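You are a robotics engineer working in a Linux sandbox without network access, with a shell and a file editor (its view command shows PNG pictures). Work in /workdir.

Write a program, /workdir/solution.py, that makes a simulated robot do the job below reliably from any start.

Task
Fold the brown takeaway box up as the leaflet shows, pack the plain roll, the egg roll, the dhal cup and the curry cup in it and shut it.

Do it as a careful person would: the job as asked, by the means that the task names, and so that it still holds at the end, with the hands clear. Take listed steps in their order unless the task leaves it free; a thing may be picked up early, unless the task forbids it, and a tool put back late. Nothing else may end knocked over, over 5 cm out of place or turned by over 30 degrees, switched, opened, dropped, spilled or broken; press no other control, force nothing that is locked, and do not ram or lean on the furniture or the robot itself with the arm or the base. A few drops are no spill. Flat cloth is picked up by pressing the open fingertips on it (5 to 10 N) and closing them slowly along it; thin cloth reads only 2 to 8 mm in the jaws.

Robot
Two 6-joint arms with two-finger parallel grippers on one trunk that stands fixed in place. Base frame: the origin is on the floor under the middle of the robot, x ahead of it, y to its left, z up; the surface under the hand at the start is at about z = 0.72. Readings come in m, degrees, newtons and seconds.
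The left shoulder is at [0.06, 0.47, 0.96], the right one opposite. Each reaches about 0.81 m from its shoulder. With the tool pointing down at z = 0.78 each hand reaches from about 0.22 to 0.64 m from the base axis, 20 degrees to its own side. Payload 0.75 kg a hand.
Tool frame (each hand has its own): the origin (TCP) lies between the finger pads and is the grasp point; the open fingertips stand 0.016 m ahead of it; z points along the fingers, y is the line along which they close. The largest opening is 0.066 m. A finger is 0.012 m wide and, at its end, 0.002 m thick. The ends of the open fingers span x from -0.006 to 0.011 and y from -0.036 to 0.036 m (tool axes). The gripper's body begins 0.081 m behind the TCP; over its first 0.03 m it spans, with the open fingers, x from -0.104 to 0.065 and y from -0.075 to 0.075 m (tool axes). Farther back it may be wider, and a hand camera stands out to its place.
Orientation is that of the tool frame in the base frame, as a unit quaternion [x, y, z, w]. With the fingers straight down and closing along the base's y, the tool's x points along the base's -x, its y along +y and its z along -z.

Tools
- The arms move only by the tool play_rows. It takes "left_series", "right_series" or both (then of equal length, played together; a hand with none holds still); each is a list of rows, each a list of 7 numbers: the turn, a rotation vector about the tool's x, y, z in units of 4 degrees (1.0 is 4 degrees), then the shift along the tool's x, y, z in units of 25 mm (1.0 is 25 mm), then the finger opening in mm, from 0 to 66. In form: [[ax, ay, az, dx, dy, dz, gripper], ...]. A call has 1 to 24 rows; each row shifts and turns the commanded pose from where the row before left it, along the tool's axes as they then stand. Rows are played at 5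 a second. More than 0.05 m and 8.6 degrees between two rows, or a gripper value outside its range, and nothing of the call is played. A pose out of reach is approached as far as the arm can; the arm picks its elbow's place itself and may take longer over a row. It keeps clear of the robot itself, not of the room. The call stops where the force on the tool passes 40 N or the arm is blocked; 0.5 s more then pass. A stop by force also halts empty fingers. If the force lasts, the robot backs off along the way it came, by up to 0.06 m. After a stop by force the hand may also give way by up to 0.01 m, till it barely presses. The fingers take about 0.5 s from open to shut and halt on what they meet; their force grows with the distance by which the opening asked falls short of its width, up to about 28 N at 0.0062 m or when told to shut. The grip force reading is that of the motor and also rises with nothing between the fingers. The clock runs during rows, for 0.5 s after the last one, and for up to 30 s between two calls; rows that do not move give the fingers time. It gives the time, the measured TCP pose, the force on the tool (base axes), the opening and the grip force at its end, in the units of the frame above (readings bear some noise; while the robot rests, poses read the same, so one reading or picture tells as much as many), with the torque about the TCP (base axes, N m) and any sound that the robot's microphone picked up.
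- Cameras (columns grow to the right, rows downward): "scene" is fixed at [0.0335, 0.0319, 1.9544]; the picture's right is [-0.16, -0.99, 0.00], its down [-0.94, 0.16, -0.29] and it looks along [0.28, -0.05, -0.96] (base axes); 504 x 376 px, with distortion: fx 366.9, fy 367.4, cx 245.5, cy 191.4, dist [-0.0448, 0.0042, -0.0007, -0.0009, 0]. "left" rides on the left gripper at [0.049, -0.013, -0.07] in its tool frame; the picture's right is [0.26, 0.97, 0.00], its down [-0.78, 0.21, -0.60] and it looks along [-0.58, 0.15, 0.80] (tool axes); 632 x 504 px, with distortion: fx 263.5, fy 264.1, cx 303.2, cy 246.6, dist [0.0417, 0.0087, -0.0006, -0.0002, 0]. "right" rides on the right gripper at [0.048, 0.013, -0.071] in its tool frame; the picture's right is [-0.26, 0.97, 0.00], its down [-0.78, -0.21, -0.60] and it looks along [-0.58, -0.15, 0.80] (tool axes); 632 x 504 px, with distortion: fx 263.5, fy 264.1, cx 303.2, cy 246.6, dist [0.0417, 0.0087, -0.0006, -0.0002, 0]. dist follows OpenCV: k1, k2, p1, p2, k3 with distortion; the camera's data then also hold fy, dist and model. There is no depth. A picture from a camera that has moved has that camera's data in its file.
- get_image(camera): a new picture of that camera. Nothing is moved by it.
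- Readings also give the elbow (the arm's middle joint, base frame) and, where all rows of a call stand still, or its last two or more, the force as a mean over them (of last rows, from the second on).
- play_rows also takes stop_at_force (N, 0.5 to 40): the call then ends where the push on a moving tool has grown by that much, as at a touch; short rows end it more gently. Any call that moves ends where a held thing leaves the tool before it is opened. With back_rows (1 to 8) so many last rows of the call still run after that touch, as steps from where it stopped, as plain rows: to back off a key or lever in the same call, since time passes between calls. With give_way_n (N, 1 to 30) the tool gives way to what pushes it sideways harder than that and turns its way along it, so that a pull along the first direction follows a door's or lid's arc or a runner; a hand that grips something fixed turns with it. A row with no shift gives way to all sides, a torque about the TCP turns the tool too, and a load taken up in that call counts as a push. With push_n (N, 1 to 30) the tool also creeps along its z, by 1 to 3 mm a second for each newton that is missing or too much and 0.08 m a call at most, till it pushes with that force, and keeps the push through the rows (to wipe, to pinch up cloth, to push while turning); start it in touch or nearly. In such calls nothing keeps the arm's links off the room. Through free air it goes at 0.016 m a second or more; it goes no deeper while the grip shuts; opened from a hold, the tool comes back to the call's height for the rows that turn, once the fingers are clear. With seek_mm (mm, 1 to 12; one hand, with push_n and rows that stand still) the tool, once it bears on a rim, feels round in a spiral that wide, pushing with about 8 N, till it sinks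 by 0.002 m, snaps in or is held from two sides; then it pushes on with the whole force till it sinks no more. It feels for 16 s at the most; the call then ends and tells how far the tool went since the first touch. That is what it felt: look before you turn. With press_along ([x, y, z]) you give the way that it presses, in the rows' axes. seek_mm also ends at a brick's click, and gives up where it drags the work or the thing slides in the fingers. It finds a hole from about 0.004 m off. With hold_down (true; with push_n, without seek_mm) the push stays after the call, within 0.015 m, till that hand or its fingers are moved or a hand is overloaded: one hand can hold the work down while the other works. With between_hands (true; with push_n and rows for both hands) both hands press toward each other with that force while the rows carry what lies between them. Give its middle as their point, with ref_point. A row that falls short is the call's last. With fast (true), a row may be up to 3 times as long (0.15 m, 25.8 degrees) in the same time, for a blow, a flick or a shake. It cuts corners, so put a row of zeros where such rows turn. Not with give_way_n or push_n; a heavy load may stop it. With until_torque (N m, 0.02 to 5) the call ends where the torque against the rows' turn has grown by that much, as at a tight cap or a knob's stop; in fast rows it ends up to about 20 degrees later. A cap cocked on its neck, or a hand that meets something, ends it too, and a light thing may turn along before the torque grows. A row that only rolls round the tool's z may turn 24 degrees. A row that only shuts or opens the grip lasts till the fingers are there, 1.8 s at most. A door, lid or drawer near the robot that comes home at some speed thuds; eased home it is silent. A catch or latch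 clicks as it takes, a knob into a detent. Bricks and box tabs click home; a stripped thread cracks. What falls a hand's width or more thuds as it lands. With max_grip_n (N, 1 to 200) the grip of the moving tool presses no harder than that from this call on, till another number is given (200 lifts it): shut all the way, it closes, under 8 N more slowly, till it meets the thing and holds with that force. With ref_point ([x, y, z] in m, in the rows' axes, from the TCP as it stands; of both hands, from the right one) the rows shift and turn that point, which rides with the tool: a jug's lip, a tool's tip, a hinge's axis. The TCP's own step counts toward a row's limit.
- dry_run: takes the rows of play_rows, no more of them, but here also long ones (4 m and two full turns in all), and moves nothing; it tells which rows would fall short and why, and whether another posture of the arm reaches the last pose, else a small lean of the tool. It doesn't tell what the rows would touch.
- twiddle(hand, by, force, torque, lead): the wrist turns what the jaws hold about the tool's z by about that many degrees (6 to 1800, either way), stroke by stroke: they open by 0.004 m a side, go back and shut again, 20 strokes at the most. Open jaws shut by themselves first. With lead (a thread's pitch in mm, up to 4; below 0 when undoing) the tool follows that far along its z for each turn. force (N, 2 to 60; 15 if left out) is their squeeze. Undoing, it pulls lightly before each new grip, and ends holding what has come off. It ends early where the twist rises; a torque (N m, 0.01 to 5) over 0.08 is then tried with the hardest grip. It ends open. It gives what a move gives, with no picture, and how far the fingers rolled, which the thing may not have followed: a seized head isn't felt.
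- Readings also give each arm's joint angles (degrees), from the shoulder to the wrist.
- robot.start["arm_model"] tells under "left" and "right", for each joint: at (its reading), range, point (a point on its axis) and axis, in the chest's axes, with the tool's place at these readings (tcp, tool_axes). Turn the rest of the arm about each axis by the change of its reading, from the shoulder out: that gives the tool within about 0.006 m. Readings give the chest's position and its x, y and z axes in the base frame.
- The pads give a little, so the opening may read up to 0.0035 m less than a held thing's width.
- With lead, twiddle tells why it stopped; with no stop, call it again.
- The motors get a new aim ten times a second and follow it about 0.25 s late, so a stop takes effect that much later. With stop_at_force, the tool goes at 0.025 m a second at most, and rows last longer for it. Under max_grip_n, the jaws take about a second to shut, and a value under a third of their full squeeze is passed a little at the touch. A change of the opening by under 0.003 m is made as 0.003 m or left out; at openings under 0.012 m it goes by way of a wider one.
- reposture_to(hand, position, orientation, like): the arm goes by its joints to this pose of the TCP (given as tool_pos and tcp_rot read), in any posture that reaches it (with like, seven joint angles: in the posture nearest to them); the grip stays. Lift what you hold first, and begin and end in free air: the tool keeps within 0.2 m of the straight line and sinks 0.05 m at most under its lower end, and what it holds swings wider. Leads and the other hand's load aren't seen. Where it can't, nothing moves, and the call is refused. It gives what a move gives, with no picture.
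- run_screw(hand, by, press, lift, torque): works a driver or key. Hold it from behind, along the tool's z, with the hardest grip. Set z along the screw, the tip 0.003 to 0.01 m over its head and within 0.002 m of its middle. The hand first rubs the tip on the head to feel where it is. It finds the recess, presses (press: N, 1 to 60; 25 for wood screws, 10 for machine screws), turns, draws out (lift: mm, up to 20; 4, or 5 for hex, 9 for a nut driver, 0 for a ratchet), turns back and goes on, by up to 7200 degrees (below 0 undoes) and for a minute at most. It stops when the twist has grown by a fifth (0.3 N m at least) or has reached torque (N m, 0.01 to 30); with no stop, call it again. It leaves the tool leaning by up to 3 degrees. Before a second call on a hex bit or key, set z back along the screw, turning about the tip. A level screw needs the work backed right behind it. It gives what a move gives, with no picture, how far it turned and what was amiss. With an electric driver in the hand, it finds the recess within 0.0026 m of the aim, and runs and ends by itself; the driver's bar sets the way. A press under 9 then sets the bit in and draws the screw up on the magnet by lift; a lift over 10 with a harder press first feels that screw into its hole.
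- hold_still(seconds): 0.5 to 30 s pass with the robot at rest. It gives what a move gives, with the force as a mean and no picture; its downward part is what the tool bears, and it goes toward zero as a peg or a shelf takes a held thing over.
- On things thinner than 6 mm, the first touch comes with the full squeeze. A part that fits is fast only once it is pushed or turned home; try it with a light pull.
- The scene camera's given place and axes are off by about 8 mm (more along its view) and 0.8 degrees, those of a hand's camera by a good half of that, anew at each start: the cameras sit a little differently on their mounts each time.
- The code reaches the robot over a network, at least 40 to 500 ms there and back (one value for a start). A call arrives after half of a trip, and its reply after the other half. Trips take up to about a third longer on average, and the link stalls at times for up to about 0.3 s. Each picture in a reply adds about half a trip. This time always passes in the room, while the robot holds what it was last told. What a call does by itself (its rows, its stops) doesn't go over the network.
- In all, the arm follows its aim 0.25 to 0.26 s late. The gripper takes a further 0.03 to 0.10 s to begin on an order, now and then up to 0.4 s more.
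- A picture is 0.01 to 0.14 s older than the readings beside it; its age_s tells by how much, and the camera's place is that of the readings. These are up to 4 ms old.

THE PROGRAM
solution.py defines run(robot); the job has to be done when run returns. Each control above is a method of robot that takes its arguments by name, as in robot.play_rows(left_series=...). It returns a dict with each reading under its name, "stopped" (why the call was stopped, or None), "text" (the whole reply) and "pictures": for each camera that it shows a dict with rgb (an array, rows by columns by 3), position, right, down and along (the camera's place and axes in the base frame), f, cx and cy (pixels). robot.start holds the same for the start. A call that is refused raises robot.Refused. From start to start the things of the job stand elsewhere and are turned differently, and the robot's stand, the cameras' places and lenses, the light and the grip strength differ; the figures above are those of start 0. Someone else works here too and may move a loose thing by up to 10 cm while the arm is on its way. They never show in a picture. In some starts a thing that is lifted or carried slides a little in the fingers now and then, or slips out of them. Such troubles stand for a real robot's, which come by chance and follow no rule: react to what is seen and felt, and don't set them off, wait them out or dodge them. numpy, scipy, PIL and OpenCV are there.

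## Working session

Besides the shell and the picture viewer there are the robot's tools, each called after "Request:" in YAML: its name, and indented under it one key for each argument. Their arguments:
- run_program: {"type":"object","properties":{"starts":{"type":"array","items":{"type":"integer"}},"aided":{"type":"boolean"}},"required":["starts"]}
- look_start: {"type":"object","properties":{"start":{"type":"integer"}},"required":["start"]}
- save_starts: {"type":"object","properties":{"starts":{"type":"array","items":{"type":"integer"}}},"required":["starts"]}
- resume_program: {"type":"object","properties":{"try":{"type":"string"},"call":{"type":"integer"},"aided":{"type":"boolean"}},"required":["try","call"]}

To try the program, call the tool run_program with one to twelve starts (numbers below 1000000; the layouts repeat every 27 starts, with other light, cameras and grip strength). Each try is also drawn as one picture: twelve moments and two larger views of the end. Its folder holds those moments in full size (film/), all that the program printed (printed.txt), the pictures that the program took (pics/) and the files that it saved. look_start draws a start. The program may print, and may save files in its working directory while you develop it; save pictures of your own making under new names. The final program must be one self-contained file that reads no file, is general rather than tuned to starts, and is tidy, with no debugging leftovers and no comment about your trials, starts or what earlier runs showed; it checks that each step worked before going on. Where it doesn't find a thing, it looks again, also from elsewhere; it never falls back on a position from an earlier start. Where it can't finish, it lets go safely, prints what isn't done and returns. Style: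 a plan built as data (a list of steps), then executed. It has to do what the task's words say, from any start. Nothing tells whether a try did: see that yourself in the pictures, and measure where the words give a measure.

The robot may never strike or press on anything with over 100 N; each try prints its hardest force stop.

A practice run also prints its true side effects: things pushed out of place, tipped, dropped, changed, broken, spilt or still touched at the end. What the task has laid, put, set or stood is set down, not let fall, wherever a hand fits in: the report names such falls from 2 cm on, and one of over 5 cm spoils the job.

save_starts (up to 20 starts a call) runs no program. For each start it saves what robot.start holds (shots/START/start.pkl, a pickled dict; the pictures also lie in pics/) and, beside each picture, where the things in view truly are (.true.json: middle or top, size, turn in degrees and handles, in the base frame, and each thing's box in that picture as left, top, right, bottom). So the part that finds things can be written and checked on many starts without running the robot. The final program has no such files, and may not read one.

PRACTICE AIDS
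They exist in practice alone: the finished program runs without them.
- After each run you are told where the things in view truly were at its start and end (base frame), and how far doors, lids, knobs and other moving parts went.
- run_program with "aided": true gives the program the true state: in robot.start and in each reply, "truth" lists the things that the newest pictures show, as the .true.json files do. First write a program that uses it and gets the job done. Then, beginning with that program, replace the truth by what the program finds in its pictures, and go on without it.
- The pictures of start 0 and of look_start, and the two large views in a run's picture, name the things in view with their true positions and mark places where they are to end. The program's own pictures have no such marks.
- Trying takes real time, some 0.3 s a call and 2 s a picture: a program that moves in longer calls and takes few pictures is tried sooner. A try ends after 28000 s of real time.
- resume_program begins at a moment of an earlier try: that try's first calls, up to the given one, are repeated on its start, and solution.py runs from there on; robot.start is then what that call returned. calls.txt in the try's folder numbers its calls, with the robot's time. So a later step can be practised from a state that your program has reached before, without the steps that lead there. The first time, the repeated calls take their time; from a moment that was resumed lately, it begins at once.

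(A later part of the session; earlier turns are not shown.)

```bash
cd /workdir; ls; wc -l src/*; python3 sm.py 75/13 s14-16 | cut -c1-260 | head -150
```

```text
a_.py
an1.pkl
an1.py
an2.py
an3.py
an4.py
an5.py
an6.py
bot0.py
bot1.py
dbg.py
dev.py
devrig.py
ed.py
evs.py
fake.py
fitfinger.py
flap0.py
last.sh
lib0.py
mk.py
montage.py
mounts.pkl
ms.py
old
ov.py
pics
pics.py
r_state.py
res.py
runs
shots
sm.py
solution.py
src
start0
t1.py
t10.py
t11.py
t12.py
t13.py
t14.py
t15.py
t16.py
t17.py
t18.py
t19.py
t2.py
t20.py
t3.py
t4.py
t5.py
t6.py
t7.py
t8.py
t9.py
tb.py
trk0.py
tt.py
v
  136 src/a_base.py
   66 src/b_kin.py
   55 src/c_blank.py
  148 src/d_track.py
  103 src/e_find.py
  166 src/e_world.py
  262 src/f_rig.py
  444 src/g_folds.py
  145 src/h_lid.py
  229 src/i_pack.py
  110 src/j_plan.py
 1864 total
== 14 set the box square (after #308, 144s)
#309 travel<bring_box l 5,-78,108 e-1,0,0 F7,-6,-1 w39.8/0 |
#310 travel<bring_box l -1,-79,84 e0,0,1 F2,-1,2 w39.8/0 |
#311 LOOK l m0.96 at 439,201,-1 err 3,4,0.5
#312 bring_box l 1,-78,33 e0,0,0 F1,-2,3 w35.8/0 |
#313 bring_box l 1,-77,31 e1,2,-1 F5,-3,5 w8.4/33 |
#314 bring_box l 0,-80,33 e0,-1,1 F6,-5,-4 w8.4/33 | box=441,269,0
#315 bring_box l -1,-78,86 e-1,1,0 F-1,1,-3 w66.0/0 |
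#316 LOOK l m0.83 at 445,275,-0 err 4,6,-0.3 WT=74(80)
== 15 fold the right lid wing up (after #316, 162s)
#317 travel l 115,228,76 e-1,-1,-1 F1,-1,2 w66.0/0 |
#318 LOOK l m0.88 at 442,275,-0 err 1,6,-0.1
#319 touch_down<land l 113,229,10 e0,0,0 F-7,1,3 w58.9/0 |
#320 touch_down<land l 115,229,2 e1,-1,-1 F-3,0,15 w59.1/1 |
#321 work<stroke l 108,228,1 e-3,-2,-1 F5,1,16 w51.2/8 | box=439,267,0
#322 work<stroke l 109,228,2 e-3,-2,-1 F10,2,28 w51.2/8 |
#323 work<stroke l 103,228,10 e-7,-2,-1 F15,2,27 w49.9/14 | box=443,265,2 RLW=22
#324 work<stroke l 111,226,2 e-7,-4,-2 F-12,1,27 w66.0/1 | box=440,265,1 RLW=5
#325 leave<stroke l 116,229,63 e-1,-1,-1 F-1,0,-3 w65.7/0 |
#326 LOOK l m0.84 at 441,272,1 err 1,7,0.4 RLW=-0(5)
#327 touch_down<land l 114,229,13 e0,0,0 F-7,1,2 w59.7/0 |
#328 touch_down<land l 117,229,2 e2,-2,-1 F-2,0,15 w59.5/0 |
#329 work<stroke l 109,228,2 e-2,-2,-1 F6,1,17 w49.8/9 |
#330 work<stroke l 109,229,1 e-3,-1,-2 F10,2,28 w49.8/9 |
#331 work<stroke l 95,227,20 e-5,-4,-3 F8,0,26 w40.9/12 | box=443,260,4 RLW=56
#332 work<stroke l 113,227,15 e-4,-3,-1 F-7,1,25 w64.8/0 | RLW=20
#333 leave<stroke l 118,229,62 e0,-1,-1 F-7,0,1 w65.8/0 |
#334 LOOK l m0.92 at 442,268,4 err 0,8,0.1 RLW=18(20)
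#335 touch_down<land l 112,228,9 e0,0,0 F-7,0,3 w57.0/0 |
#336 touch_down<land l 116,230,2 e2,0,0 F-3,2,15 w57.1/0 |
#337 work<stroke l 109,231,2 e-1,0,0 F7,0,16 w46.0/9 |
#338 work<stroke l 109,231,2 e-2,1,0 F9,2,20 w46.0/9 |
#339 work<stroke l 99,229,16 e-4,-2,-2 F5,2,26 w38.4/12 | box=444,257,6 RLW=68
#340 work<stroke l 116,230,12 e-3,0,0 F-9,1,25 w65.5/0 | RLW=34
#341 leave<stroke l 120,231,63 e1,1,0 F-7,1,1 w66.0/0 |
#342 LOOK l m0.83 at 443,263,6 err 0,6,0.1 RLW=33(34)
#343 touch_down<land l 110,231,11 e0,0,0 F-6,3,2 w54.0/0 |
#344 touch_down<land l 113,228,1 e2,-2,0 F-4,2,19 w52.0/2 |
#345 work<stroke l 101,228,1 e-7,-3,0 F2,2,17 w30.3/6 | RLW=50
#346 work<stroke l 99,227,2 e-4,-3,-1 F4,2,18 w26.2/2 | RLW=57
#347 work<stroke l 92,225,11 e-5,-5,-2 F-1,1,28 w23.8/0 | RLW=103
#348 work<stroke l 115,226,12 e-4,-5,0 F-12,0,26 w65.8/1 | box=441,256,6 RLW=54
#349 leave<stroke l 120,231,63 e1,0,0 F-7,1,2 w65.8/0 |
#350 LOOK l m0.81 at 441,262,6 err 0,6,0.3 RLW=54(54)
#351 touch_down<land l 112,227,13 e1,-1,0 F1,1,1 w41.8/0 |
#352 touch_down<land l 105,232,2 e-1,1,-1 F-1,0,18 w38.7/0 |
#353 work<draw l 85,229,4 e-4,-1,0 F0,1,7 w3.3/3 | box=441,253,7 RLW=114
#354 draw |
#355 work<draw l 98,229,3 e-4,-1,0 F-7,1,10 w29.7/1 | RLW=64
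#356 leave<draw l 100,234,98 e-2,3,0 F-1,1,-3 w29.5/0 |
#357 LOOK l m0.90 at 439,259,7 err -2,6,-0.7 LS=93(89) RLW=64(64)
#358 touch_down<land l 84,230,12 e0,0,0 F-4,1,2 w65.5/0 |
#359 touch_down<land l 87,230,3 e0,0,0 F-2,2,17 w65.5/0 |
#360 work<draw l 60,228,8 e1,-2,0 F6,1,19 w12.7/0 | RLW=160
#361 draw |
#362 work<draw l 77,228,3 e1,-3,0 F-4,0,10 w45.0/0 | box=439,252,8 RLW=94
#363 leave<draw l 76,234,98 e0,3,1 F-1,0,-4 w45.0/0 |
#364 LOOK l m0.89 at 438,257,7 err -1,5,-0.6 LS=92(89) RLW=93(94)
== 16 fold the left lid wing up (after #364, 356s)
#365 travel l -79,228,117 e2,0,4 F5,-2,-1 w66.0/0 |
#366 travel l -115,231,80 e1,0,1 F2,2,3 w66.0/0 |
#367 LOOK l m0.88 at 439,257,8 err 0,5,-0.4
#368 touch_down<land l -115,228,9 e0,-1,0 F-1,1,2 w58.9/0 |
#369 touch_down<land l -116,229,0 e-2,-1,-1 F-1,0,4 w59.2/1 | box=439,252,727,8,3
#370 work<stroke l -118,232,-6 e-7,2,-7 F-1,0,4 w35.5/0 | box=424,251,743,7,14
#371 work<stroke l -118,233,-7 e-12,2,-9 F-4,0,4 w32.4/0 | box=422,251,746,7,17
#372 work<stroke l -103,231,-4 e1,1,-12 F-6,1,4 w32.3/0 | box=408,250,772,8,36
#373 work<stroke l -129,231,-1 e-8,1,-3 F5,0,-2 w65.5/0 | box=388,241,729,-1,9
#374 leave<stroke l -118,231,65 e1,1,3 F-1,0,-4 w65.5/0 | box=389,241,-1
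#375 LOOK l m0.36 BAD at 433,257,7 err 44,16,8.3 LLW=21(0)
#375 LOOK l m0.36 BAD at 433,257,7 err 44,16,8.3 LLW=21(0)
#376 travel l -38,50,228 e0,2,0 F-6,4,-2 w65.5/0 |
#377 LOOK l m0.71 at 393,245,-1 err 4,4,0.3 WT=73(80) LLW=8(0)
#378 touch_down<land l -111,227,11 e0,-1,0 F0,0,3 w59.5/0 |
#379 touch_down<land l -118,230,-1 e-3,-1,-3 F-1,1,2 w59.7/1 | box=389,241,727,-1,6
#380 work<stroke l -119,230,-5 e-8,-1,-7 F-3,0,2 w33.4/0 | box=386,241,729,0,9
#381 work<stroke l -116,229,-7 e-12,-1,-9 F-2,-1,3 w30.4/0 | box=386,241,731,0,12
#382 work<stroke l -87,229,12 e10,-1,-4 F-13,-1,36 w28.2/0 | box=376,234,724,-8,4
#383 work<stroke l -120,229,9 e-2,-1,-6 F5,0,-3 w65.8/1 | box=358,233,725,-10,10
#384 leave<stroke l -117,231,65 e2,0,2 F3,0,-2 w65.8/0 | box=358,234,-11
#385 LOOK l m0.33 BAD at 392,246,-2 err 34,12,8.8 LLW=12(0)
#385 LOOK l m0.33 BAD at 394,246,-3 err 36,12,8.1 LLW=11(0)
#386 travel l -42,47,228 e0,2,0 F-5,5,-2 w65.8/0 |
#387 LOOK l m0.75 at 362,238,-10 err 4,4,0.5 RS=93(89) WT=72(80) LLW=26(0)
#388 touch_down<land l -110,229,11 e0,-1,0 F0,0,3 w56.9/0 |
#389 touch_down<land l -114,229,-1 e-2,-2,-3 F2,0,3 w56.9/0 | box=357,234,725,-11,11
#390 work<stroke l -118,226,-6 e-9,-5,-8 F-2,0,1 w32.9/0 | box=354,234,725,-11,15
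#391 work<stroke l -113,224,-6 e-9,-6,-9 F-4,0,2 w29.8/0 | box=352,234,725,-12,15
#392 work<stroke l -93,226,8 e6,-5,-6 F-12,-2,30 w26.7/0 | box=339,231,721,-18,13
#393 work<stroke l -124,228,6 e-5,-3,-7 F4,0,-5 w65.8/0 | box=150,443,108,-101,70 >> heard: thud
#394 leave<stroke l -117,230,64 e2,0,1 F4,-1,-2 w65.8/0 | box=219,350,-153
#395 LOOK l m0.00 BAD at 361,238,-10 err 142,-112,142.5 LLW=36(0)
#395 LOOK l m0.00 BAD at 327,193,-35 err 108,-157,117.5 LLW=59(0)
#396 travel l -46,42,228 e0,2,0 F-4,2,-2 w65.8/0 |
#397 LOOK l m0.00 BAD at 297,205,17 err 78,-145,169.6 LLW=-4(0)
#397 LOOK l m0.00 BAD at 319,239,33 err 100,-111,186.1 LLW=-4(0)
!! <run_path>.Trouble: the box does not show as it should
== end (after #397, 467s) RS=89 LS=89 RFE=90 LFE=90 RBE=78 LBE=88 FW=90 WT=80 IW=99 BW=-0 lid=0 RLW=94 LLW=0 LF=-0
```

```bash
cd /workdir; cat src/g_folds.py
```

```text
# ---------------------------------------------------------------- folding with one hand

# One finger holds the blank down beside a crease while the other draws the flap toward it.
HAND = "left"
SPLAY = 0.087  # the fingers' inner faces part by this much for each length toward the palm
KEPT, LOST = 0.62, 9.0  # a crease that was held at an angle comes to rest at KEPT * (angle - LOST)
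PRESS = 26.0
WALL_TOP = 0.0067
LOCKED = {"front wall": 90, "wall top": 80, "inner wall": 100, "right side": 89, "left side": 89,
          "right front ear": 92, "left front ear": 92}
FLAPS = {"right side": (WALL, 0.0), "left side": (WALL, 0.0), "right lid wing": (0.045, 0.015),
         "left lid wing": (0.045, -0.015), "lid flap": (0.0444, 0.0)}  # width, and where along the crease to work


def hinge(rig, name):
    """A crease's frame: x out over the flat flap, y along the crease, z up from the panel that bears it."""
    point, axis = crease(name)
    bearer = panel_frames(rig.belief.angles())[PANELS[name][0]]
    return rig.belief.box() @ bearer @ frame(np.c_[np.cross(UP, axis), -axis, UP], point)


def finger(side, opening):
    """A fingertip in the tool's frame."""
    return TIP + Y_AXIS * side * opening / 2


def touch_down(rig, pose, opening, point):
    """Sets a point of the left tool down on the card; `pose` gives the tool's frame for a height.

    Returns by how many newtons it presses harder than it is asked to."""
    down = [pose(height) for height in (0.018, 0.012, 0.009, 0.005, 0.002, 0.0005, 0, 0, 0)]
    rig.play(HAND, line(rig.aimed(HAND), down[0], 0.014) + down[1:3], opening)
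    rig.trim(HAND)
    rig.play(HAND, down[3:], opening, np.outer([0, 0, 0, 6, 15, 15], -UP), point)
    lever = np.linalg.norm((rig.tool(HAND)[:3, 3] - SHOULDERS[HAND])[:2])
    return rig.force(HAND)[2] - 17 + np.interp(lever, [0.26, 0.38], [4, 0])  # friction reads more near the shoulder


class Straddle:
    """The hand astride a flap's crease. Places are those of the inner fingertip, leans are inward."""

    def __init__(self, rig, name, shift=0.0, pitches=(0, 10, -10, 20, -20), steepest=60):
        self.rig, self.name, self.shift, self.stops = rig, name, FLAPS[name][1] + shift, 0
        self.locate()

        def poses(option):
            self.pitch, self.side = option
            return [self.pose(0, 0, 0.08, OPEN)] + [self.pose(lean, 0, 0, OPEN) for lean in range(0, steepest + 1, 5)]

        self.pitch, self.side = rig.choose(HAND, product(pitches, (1, -1)), poses)

    def locate(self):
        self.G = hinge(self.rig, self.name) @ frame(p=Y_AXIS * self.shift)

    def tip(self, opening):
        """The lowest point of the inner fingertip."""
        return finger(-self.side, opening) - X_AXIS * 0.005 * np.sign(self.pitch) * self.side

    def pose(self, lean, x, height, opening):
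        axes = turn(-Y_AXIS, lean) @ turn(X_AXIS, self.pitch) @ tool_axes(-UP, self.side * X_AXIS)
        return self.G @ tip_at(axes, (x, 0, CARD / 2 + height), self.tip(opening))

    def land(self, lean, x, opening):
        rig = self.rig
        self.surplus = touch_down(rig, lambda height: self.pose(lean, x, height, opening), opening, self.tip(0.052)) + 3 * self.stops
        self.touch = rig.joints(HAND), self.tip(rig.width(HAND))

    def work(self, stations, asked=None, press=PRESS, pull=0.0, **options):
        """Goes through (lean, place, opening) with the inner fingertip pressed down and pulled inward."""
        poses = [self.pose(lean, x, 0, opening) for lean, x, opening in stations]
        openings = [opening for _, _, opening in stations]
        self.rig.play(HAND, poses, openings if asked is None else asked, np.multiply.outer(np.subtract(press, self.surplus), -UP) - pull * self.G[:3, 0],
                      self.tip(min(openings[-1], 0.052)), **options)

    def leave(self, lean, x, opening, height=0.06):
        T = self.pose(lean, x, 0.002, opening)
        self.rig.play(HAND, [T] + line(T, self.pose(0, x, height, opening), 0.014), opening)
        self.rig.belief.feel(HAND, *self.touch, TABLE + CARD)

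    def escape(self):
        """After a stop: rights the hand where it stands, opens it and lifts it off."""
        rig, self.stops = self.rig, self.stops + 1
        opening = rig.width(HAND)
        x, _, height = apply(inverse(self.G) @ rig.tool(HAND), self.tip(opening))
        rig.go(HAND, self.pose(10, x, height, opening), min(opening + 0.006, OPEN))
        rig.play(HAND, [self.pose(10, x, height, g) for g in np.linspace(opening, OPEN, 4)], np.linspace(opening, OPEN, 4))
        rig.go(HAND, self.pose(0, x, 0.07, OPEN), step=0.014)


def stroke(hand, lean):
    """Lifts a flat flap by its edge, held between the crease and the outer finger. Returns where it should rest."""
    rig, name = hand.rig, hand.name
    span = underside(name, flap_angle(rig, name))[-1, 0]
    opening = min(OPEN, span + 0.014)
    inside = (opening - span) / 2
    hand.land(-2, -inside, opening)
    hand.work([(-2.5, -inside, span + inside)] * 7, [opening] + [span - 0.01] * 6, pull=3, max_grip_n=9)
    held = rig.width(HAND)
    x = min(span - held, -0.004)
    extra = np.clip(24 - 3 * hand.stops - rig.force(HAND)[2], 0, 10) * (flap_angle(rig, name) < 13)  # a fresh crease is stiffest
    hand.work([(-2, x, held)] * 2, span - 0.013, 28 + extra, pull=5)
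    leans = np.linspace(0, lean, int(lean / 4.5) + 2)
    leans = np.r_[leans, [lean] * 4]
    hand.work([(t, x, held) for t in leans], span - 0.013, np.interp(leans, [18, 40], [28 + extra, 22]), 7 + extra / 4, max_grip_n=13 + extra / 4)
    back = max(0.0, 0.6 * lean - 10)
    leans = np.linspace(lean, back, int((lean - back) / 7) + 2)[1:]
    hand.work([(t, x, held) for t in leans] + [(back, x, OPEN)] * 2, [span - 0.013] * len(leans) + [OPEN] * 2, 22, max_grip_n=8)
    hand.leave(back, x - 0.002, OPEN)
    return max(flap_angle(rig, name) + lean / 4, lean / 2)


def flap_angle(rig, name):
    return rig.belief.angles()[name]


def section(widths, angles, offset=0.0):
    """Points (out, up) along panels that hang one on another, that far under their middle; up counts from the blank's top."""
    points, start = [], np.array([0.0, -CARD / 2])
    for width, a in zip(widths, np.radians(np.cumsum(angles))):
        way = np.array([np.cos(a), np.sin(a)])
        points += [start + way * s + offset * np.array([way[1], -way[0]]) for s in np.linspace(0, width, 30)]
        start = start + way * width
    return np.array(points)


def underside(name, angle):
    return section([FLAPS[name][0]], [angle], CARD / 2)


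def jaw_opening(points, lean, inside):
    """The opening at which the outer finger meets these points, the inner one standing that far inside the crease."""
    t, points = np.radians(lean), points + (inside, 0)
    across, up = points @ (np.cos(t), np.sin(t)), points @ (-np.sin(t), np.cos(t))
    return float(np.max((across - SPLAY * up)[up >= min(0, up.max())]))


def draw(hand, angle, dwell):
    """Draws a raised flap over toward the inner finger and holds it there a while. Returns where it should rest."""
    rig, name = hand.rig, hand.name
    width = FLAPS[name][0]
    start = flap_angle(rig, name)
    free = OPEN - 0.004 - underside(name, start)[-1, 0]
    inside, lean = (min(free, 0.85 * width), 42) if angle > 130 else (0.005, angle - 88)
    opening = min(OPEN, jaw_opening(underside(name, start), 0, inside) + 0.009)
    hand.land(0, -inside, opening)
    angles = np.linspace(start, angle, 14)
    leans = np.interp(angles, [max(start, 60), 125 if angle > 130 else angle], [0, lean])
    stations = [(t, -inside, max(jaw_opening(underside(name, a), t, inside), CARD)) for a, t in zip(angles, leans)]
    stations += stations[-1:] * 2
    press = 23 if angle > 130 else np.interp(np.r_[angles, angle, angle], [50, 100], [23, 14])
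    hand.work(stations, [max(g - 0.002, 0) for _, _, g in stations], press, max_grip_n=22)
    rig.wait(dwell)
    back = [(t, -inside, jaw_opening(underside(name, a), t, inside) + 0.004)
            for a, t in zip(np.linspace(angle, KEPT * (angle - LOST) - 8, 8), np.linspace(lean, 0, 8))]
    back = [(t, x, min(max(g, 0.008), OPEN)) for t, x, g in back]
    hand.work(back, press=np.linspace(18, 8, 8))
    hand.leave(*back[-1], 0.095)
    return KEPT * (angle - LOST)


def fold_flap(rig, name, goal):
    """Works a side, a lid wing or the lid flap until it rests at the goal's angle."""
    if flap_angle(rig, name) > goal - 4:
        return
    hand, primed, held = Straddle(rig, name), False, 0.0
    rig.travel(HAND, hand.pose(0, -0.008, 0.075, OPEN), OPEN, 0.11)
    rig.look(HAND)
    for _ in range(12):
        angle = flap_angle(rig, name)
        if angle > goal - 4:
            return
        hand.locate()
        try:
            if angle < 13 and not primed:
                rest, primed = stroke(hand, 17), True
            elif angle < 36:
                rest, primed = stroke(hand, 55 if angle < 15 else 45), False
            elif angle < 55:
                rest = draw(hand, min(118, goal / KEPT + LOST + 2), 4)
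            else:
                held = min(held + (goal - 2 - angle) / KEPT, 165) if held else goal / KEPT + LOST - 3
                rest = draw(hand, held, 6)
        except Stopped:
            hand.escape()
            rest = angle + 20
        ears = [ear for ear in CREASES if PANELS[ear][0] == name and held > 141]  # these bend back where they meet the blank
        rig.review({name: rest, **{ear: flap_angle(rig, ear) for ear in ears}})
    raise Trouble(f"the {name} does not stay up")


# An ear stands upright beside its side: x along the ear as it lies in line, y inward, z up.
def corner(rig, name):
    x = HALF_WIDTH * (1 if name.startswith("right") else -1)
    y = 0.0782 * (1 if "back" in name else -1)
    return rig.belief.box(), np.array([x, y, CARD / 2]), np.sign(y) * Y_AXIS, -np.sign(x) * X_AXIS


def ear_stations(rig, name, angle, side, lean):
    """Poses and openings that draw an ear round to the angle."""
    box, origin, along, inward = corner(rig, name)
    start = rig.belief.angles()[name]

    def ear(a):
        a = np.radians(a)
        return along * np.cos(a) + inward * np.sin(a), along * np.sin(a) - inward * np.cos(a)

    way, outer = ear(angle)
    far = np.interp(angle, [90, 130, 150], [np.interp(flap_angle(rig, PANELS[name][0]), [70, 80], [0.03, 0.04]), 0.042, 0.049])
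    pin = origin + far * way - 0.002 * outer
    poses, openings = [], []
    for share in np.r_[-1, np.linspace(0, 1, 12)]:  # the first one is for coming down, well clear of the ear
        way, outer = ear(start + max(share, 0) * (angle - start))
        reach = origin + np.interp(share, [-1, 0, 1], [0.012 if start < 25 else 0.022, min(0.028, 0.7 * far), far]) * way + 0.002 * outer - pin
        across = unit(reach)
        slant = np.arccos(np.clip(across @ outer, -1, 1))
        openings.append(np.linalg.norm(reach) + max(0.005 * np.tan(slant), 0.019 * np.tan(slant) - 0.004) - 0.001)
        axes = turn(np.cross(across, UP), np.interp(share, [0, 0.7], [max(lean, 5), lean])) @ tool_axes(-UP, side * across)
        poses.append(lambda opening, height=0.0, axes=axes: box @ tip_at(axes, pin + UP * height, finger(-side, opening)))
    return poses, np.minimum(np.r_[OPEN, openings[1:]], OPEN)


def draw_ear(rig, name, angle, dwell):
    def merit(style):
        poses, openings = ear_stations(rig, name, angle, *style)
        q, room = rig.posture(HAND, [poses[0](OPEN, 0.08)] + [pose(g) for pose, g in zip(poses, openings)])
        last, (box, origin, _, _) = poses[-1](0), corner(rig, name)
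        slim = last[:3, 0] @ (last[:3, 3] - apply(box, origin)) < 0
        return -100 if q is None else 3 * min(room, 12) + min(room, 25) + 30 * slim - 2 * abs(style[1] - 2.5)

    side, lean = max([(side, lean) for side in (1, -1) for lean in (2.5, 6, 10)], key=merit)
    rig.travel(HAND, ear_stations(rig, name, angle, side, lean)[0][0](OPEN, 0.075), OPEN, 0.085)
    rig.look(HAND)
    poses, openings = ear_stations(rig, name, angle, side, lean)
    rig.go(HAND, poses[0](OPEN, 0.06))
    rig.trim(HAND)
    surplus = touch_down(rig, lambda height: poses[0](OPEN, height), OPEN, finger(-side, 0.052))
    path = [poses[0](max(openings[1], 0.055))] + [pose(g) for pose, g in zip(poses[1:], openings[1:])]
    rig.play(HAND, path + path[-1:], np.r_[max(openings[1], 0.055), openings[1:-1], 0, 0], (surplus - 19) * UP, finger(-side, 0.025), max_grip_n=12)
    rig.wait(dwell)
    back = [(poses[k], min(openings[k] + 0.008, OPEN)) for k in range(11, 5, -1)]
    rig.play(HAND, [pose(g) for pose, g in back], [g for _, g in back], np.outer(np.linspace(14, 4, 6) - surplus, -UP))
    pose, g = back[-1]
    rig.play(HAND, [pose(g, height) for height in (0.003, 0.012, 0.03, 0.055, 0.08)], g)
    wall = PANELS[name][0]
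    rig.belief.expect(wall, flap_angle(rig, wall), 10)
    rig.review({wall: flap_angle(rig, wall), name: KEPT * (angle - LOST) - 8})


def fold_ear(rig, name):
    """Works an ear until it rests across the floor."""
    held = 149
    for _ in range(7):
        angle = flap_angle(rig, name)
        if angle > (81 if "front" in name else 78):
            return
        if angle < 58:
            draw_ear(rig, name, min(132, angle + 88), 6 if angle > 20 else 2)
        else:
            held = min(held + 4, 160)
            draw_ear(rig, name, held, 8)
    raise Trouble(f"the {name} does not stay in")


def tilt_box(rig, degrees=76.0):
    """Takes the box by a back ear and tips it forward, so that the table bends the front wall's crease."""
    name = "left back ear"

    def grasp(height, lean=None):
        ear = rig.belief.box() @ panel_frames(rig.belief.angles())[name]
        along = turn(ear[:3, 2], pitch if lean is None else lean) @ ear[:3, 0]
        axes = tool_axes(along, ear[:3, 2])
        axes = axes if axes[:, 0] @ ear[:3, 1] < 0 else axes @ turn(UP, 180)
        return frame(p=-along * height) @ tip_at(axes, apply(ear, (-0.1015, 0.0782 + 0.044, 0)))

    def tipped(a, lean=None):
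        box = rig.belief.box()
        return about(apply(box, (0, -HALF_DEPTH, -CARD / 2)), box[:3, 0], a) @ grasp(0.0, lean)

    set_upright(rig, "left side")
    pitch = rig.choose(HAND, (15, 20, 10, 25, 5, 30, 0), lambda lean: [grasp(0.075, lean)] + [tipped(a, lean) for a in np.linspace(0, degrees, 8)])
    rig.travel(HAND, grasp(0.075), 0.03, 0.085)
    rig.look(HAND)
    rig.play(HAND, line(rig.aimed(HAND), grasp(0.055), 0.01) + [grasp(height) for height in (0.04, 0.025, 0.015)], 0.03)
    rig.trim(HAND)
    rig.play(HAND, [grasp(0.005)] + [grasp(0.0)] * 5, [0.03] * 2 + [0] * 4, max_grip_n=200)
    rig.play(HAND, [tipped(a) for a in np.arange(0, degrees + 1, 4)], 0)
    rig.wait(10)
    back = np.arange(degrees, -1, -4)
    rig.play(HAND, [tipped(a) for a in back] + [grasp(0.0)] * 3, [0] * len(back) + [0.03] * 3)
    rig.play(HAND, [grasp(height) for height in (0.01, 0.025, 0.045, 0.065, 0.085)], 0.03)
    rig.review({"left side": 84, "front wall": 38})
    if flap_angle(rig, "front wall") < 28:
        raise Trouble("the front wall does not stay up")


FRONT = ("front wall", "wall top", "inner wall")


def front_angles(rig):
    return np.array([flap_angle(rig, name) for name in FRONT])


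def on_front(angles, along, outward=CARD / 2):
    """The point (out, up) that far along the inner wall from its crease and that far outward of the card's middle."""
    turns = np.radians(np.cumsum(angles))
    lengths = np.array([WALL, WALL_TOP, along])
    return np.array([lengths @ np.cos(turns) + outward * np.sin(turns[-1]), lengths @ np.sin(turns) - outward * np.cos(turns[-1])])


def pinch_upright(hand):
    hand.locate()
    hand.land(2, -0.005, 0.04)
    hand.work([(5, -0.003, opening) for opening in (0.03, 0.02, 0.012, 0.006, 0.004, 0.004)], [0.03, 0.02, 0.012, 0, 0, 0], 20, max_grip_n=20)


def release_upright(hand):
    hand.work([(2, -0.003, opening) for opening in (0.01, 0.02, 0.024)], press=[14, 8, 4])
    hand.leave(2, -0.003, 0.024, 0.085)


def set_upright(rig, name):
    """Pinches a side upright: where a side leans out, its ears stand too high for the wall top to pass over."""
    if flap_angle(rig, name) > 80:
        return
    hand = Straddle(rig, name, steepest=10)
    rig.travel(HAND, hand.pose(0, -0.012, 0.075, 0.045), 0.045, 0.11)
    rig.look(HAND)
    pinch_upright(hand)
    release_upright(hand)
    rig.review({name: 84})


def sweep_front(rig):
    """The left hand holds a side upright as a stop for the front wall; the right sweeps the front panels up and over the ears."""
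    def lever(angles):
        """Close to the inner wall's crease, so that it is the wall top's crease that gives."""
        return np.interp(angles[1], [55, 70], [0.015, 0.02])

    def sweeper(angles, outward=0.005, axes=None):
        out, up = on_front(angles, lever(angles), outward)
        return tip_at(chosen if axes is None else axes, apply(hinge(rig, "front wall"), (out, -0.068, up)))

    def sweep(path, moment):
        a = np.radians(np.sum(path, axis=1) - 14)
        force = moment / (lever(path[-1]) + 0.01) * np.c_[-np.sin(a), np.cos(a)] @ hinge(rig, "front wall")[:3, [0, 2]].T
        rig.play("right", [sweeper(angles) for angles in path], 0, force)

    start = front_angles(rig)
    upright, over = start * (0, 1, 1) + (90, 4, 3), (90, 76 - max(start[2], 8), max(start[2], 0) + 8)
    ways = [turn(UP, slant) @ rig.belief.box()[:3, 1] for slant in (0, -15, 15, -30, 30)]
    chosen = rig.choose("right", [pointing(way, elevation) for elevation in (45, 50, 40, 55, 35) for way in ways],
                        lambda axes: [sweeper(start, 0.028, axes) @ frame(p=-UP * 0.06)] + [sweeper(angles, 0.005, axes) for angles in (start, upright, over)])
    stop = Straddle(rig, "left side", -0.015, (20, 26, 14), 10)
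    rig.travel(HAND, stop.pose(0, -0.012, 0.075, 0.045), 0.045, 0.13)
    rig.look(HAND)
    above = sweeper(start, 0.028)[:3, 3] + UP * 0.1 - rig.belief.box()[:3, 1] * 0.06
    rig.travel("right", tip_at(pointing(unit(chosen[:, 2] * (1, 1, 0)), 70), above), OPEN, 0.15)
    rig.glance("right")
    rig.go("right", raised(sweeper(start, 0.028), 0.04) @ frame(p=-UP * 0.06), 0)
    rig.trim("right")
    rig.glance("right")
    pinch_upright(stop)
    rig.go("right", sweeper(start, 0.028) @ frame(p=-UP * 0.05))
    rig.go("right", sweeper(start, 0.028), step=0.012)
    rig.trim("right")
    rig.go("right", sweeper(start, 0.012), step=0.008)
    sweep(np.linspace(start, upright, 12), 0.1 if start[1] < 20 else 0.17)
    for part in np.split(np.linspace(upright, over, 50), 10):
        sweep(part, np.interp(part[-1, 1] - upright[1], [0, 12], [0.17, 0.31]))
    sweep([over] * 3, 0.26)
    release_upright(stop)
    for name, angle in zip(FRONT, np.add(over, (0, 4, 4))):
        rig.belief.expect(name, angle, 6)


def squeeze_front(rig):
    """The left hand takes the inner wall over from the right, bends it down and squeezes it till its tabs are in their slots."""
    def pose(lean, point, which, opening):
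        """The inner (1), the outer (-1) or both (0) fingertips at a point."""
        axes = turn(-Y_AXIS, lean) @ tool_axes(-UP, -X_AXIS)
        return hinge(rig, "front wall") @ tip_at(axes, (point[0], 0.03, point[1]), finger(which, opening))

    def course(stations, asked=None, down=0.0):
        return rig.course(HAND, [pose(*station) for station in stations], [station[3] for station in stations] if asked is None else asked,
                          np.multiply.outer(np.broadcast_to(down, len(stations)), -UP))

    def work(stations, asked=None, down=0.0, **options):
        rig.drive({HAND: course(stations, asked, down)}, **options)

    def spot(slope, along):
        return on_front((90, 80 + min(slope, 12), max(slope - 2, 10)), along)

    def astride(*stations):
        """The outer fingertip on the front wall; openings and heights are in mm."""
        return [(lean, (0.001, height / 1000), -1, opening / 1000) for opening, height, lean in stations]

    level, clicks = spot(0, 0.026), rig.clicks
    rig.go(HAND, pose(42, level + (-0.02, 0.04), 1, 0.03), 0.03)
    rig.belief.unsettle(0.003, 1)
    rig.glance(HAND)
    work([(42, level + (0, height), 1, 0.03) for height in (0.025, 0.014)])
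    rig.trim(HAND)
    work([(42, level + (0, height), 1, 0.03) for height in (0.008, 0.004, 0.001, 0)])
    rig.drive({HAND: course([(42, level, 1, 0.03)] * 6, down=[2, 4, 6, 8, 9, 9]),
               "right": rig.course("right", [raised(rig.aimed("right"), height) for height in (0, 0.001, 0.002, 0.005, 0.012, 0.025)],
                                   force=np.outer([7, 5, 3, 1, 0, 0], -UP))})
    rig.go("right", raised(rig.aimed("right"), 0.06) @ frame(p=-UP * 0.15))
    work([(lean, level, 1, 0.05) for lean in np.linspace(42, -14, 14)], down=9)
    lower = [(-14, spot(slope, along), 1, 0.048) for slope, along in np.linspace((2, 0.026), (22, 0.036), 14)]
    work(lower, down=9, max_grip_n=200)
    if not rig.insist(HAND, lambda: work(lower[-1:] * 3, down=9), UP, 0.004):
        raise Trouble("the inner wall does not go down")
    work(astride(*np.linspace((45, 28, -13), (37.5, 21, -5), 8)), down=7)
    work(astride(*np.linspace((36.5, 20, -3), (31, 16, 6), 8)), down=np.linspace(6, 4, 8))
    work(astride((29, 14, 6), (29, 12, 6), (29, 10, 6)), down=2)
    work(astride((25, 10, 6), (21, 10, 5), (18, 10, 4), (14, 10, 2), (11, 10, 0), (9, 10, -1)), [0.024, 0.018, 0.012, 0, 0, 0])
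    for _ in range(3):
        work(astride((9, 9, 2), (9, 7, 5), (9, 4, 5), (9, 3, 5)), 0, [4, 12, 20, 20])
        if rig.clicks > clicks:
            break
        work(astride((9, 6, 2), (12, 10, 0), (12, 14, 0), (9, 14, -2)), [0, 0.014, 0.014, 0])
    if rig.clicks > clicks:
        work(astride((9, 6, 2), (9, 8, 0), (9, 8, 0)), [0, 0.03, 0.03])
        work([(0, (-0.0033, height), 0, 0.04) for height in (0.02, 0.04, 0.06, 0.08, 0.1)])
    else:
        work([(0, (-0.004, height), 0, opening) for height, opening in
              ((0.008, 0.02), (0.008, 0.035), (0.01, 0.05), (0.012, OPEN), (0.02, OPEN), (0.035, OPEN), (0.055, OPEN), (0.08, OPEN), (0.11, OPEN))])
        raise Trouble("the tabs did not click")


def roll_over(rig):
    """Folds the wall top and the inner wall over the front ears."""
    if flap_angle(rig, "wall top") > 10:
        rig.overlook(HAND)
        rig.review({"front wall": 55, "wall top": 54, "inner wall": 45})
    set_upright(rig, "right side")
    sweep_front(rig)
    squeeze_front(rig)
    for name, angle in LOCKED.items():
        rig.belief.expect(name, angle, 1.5)
    rig.review()
    rig.park("right")
```

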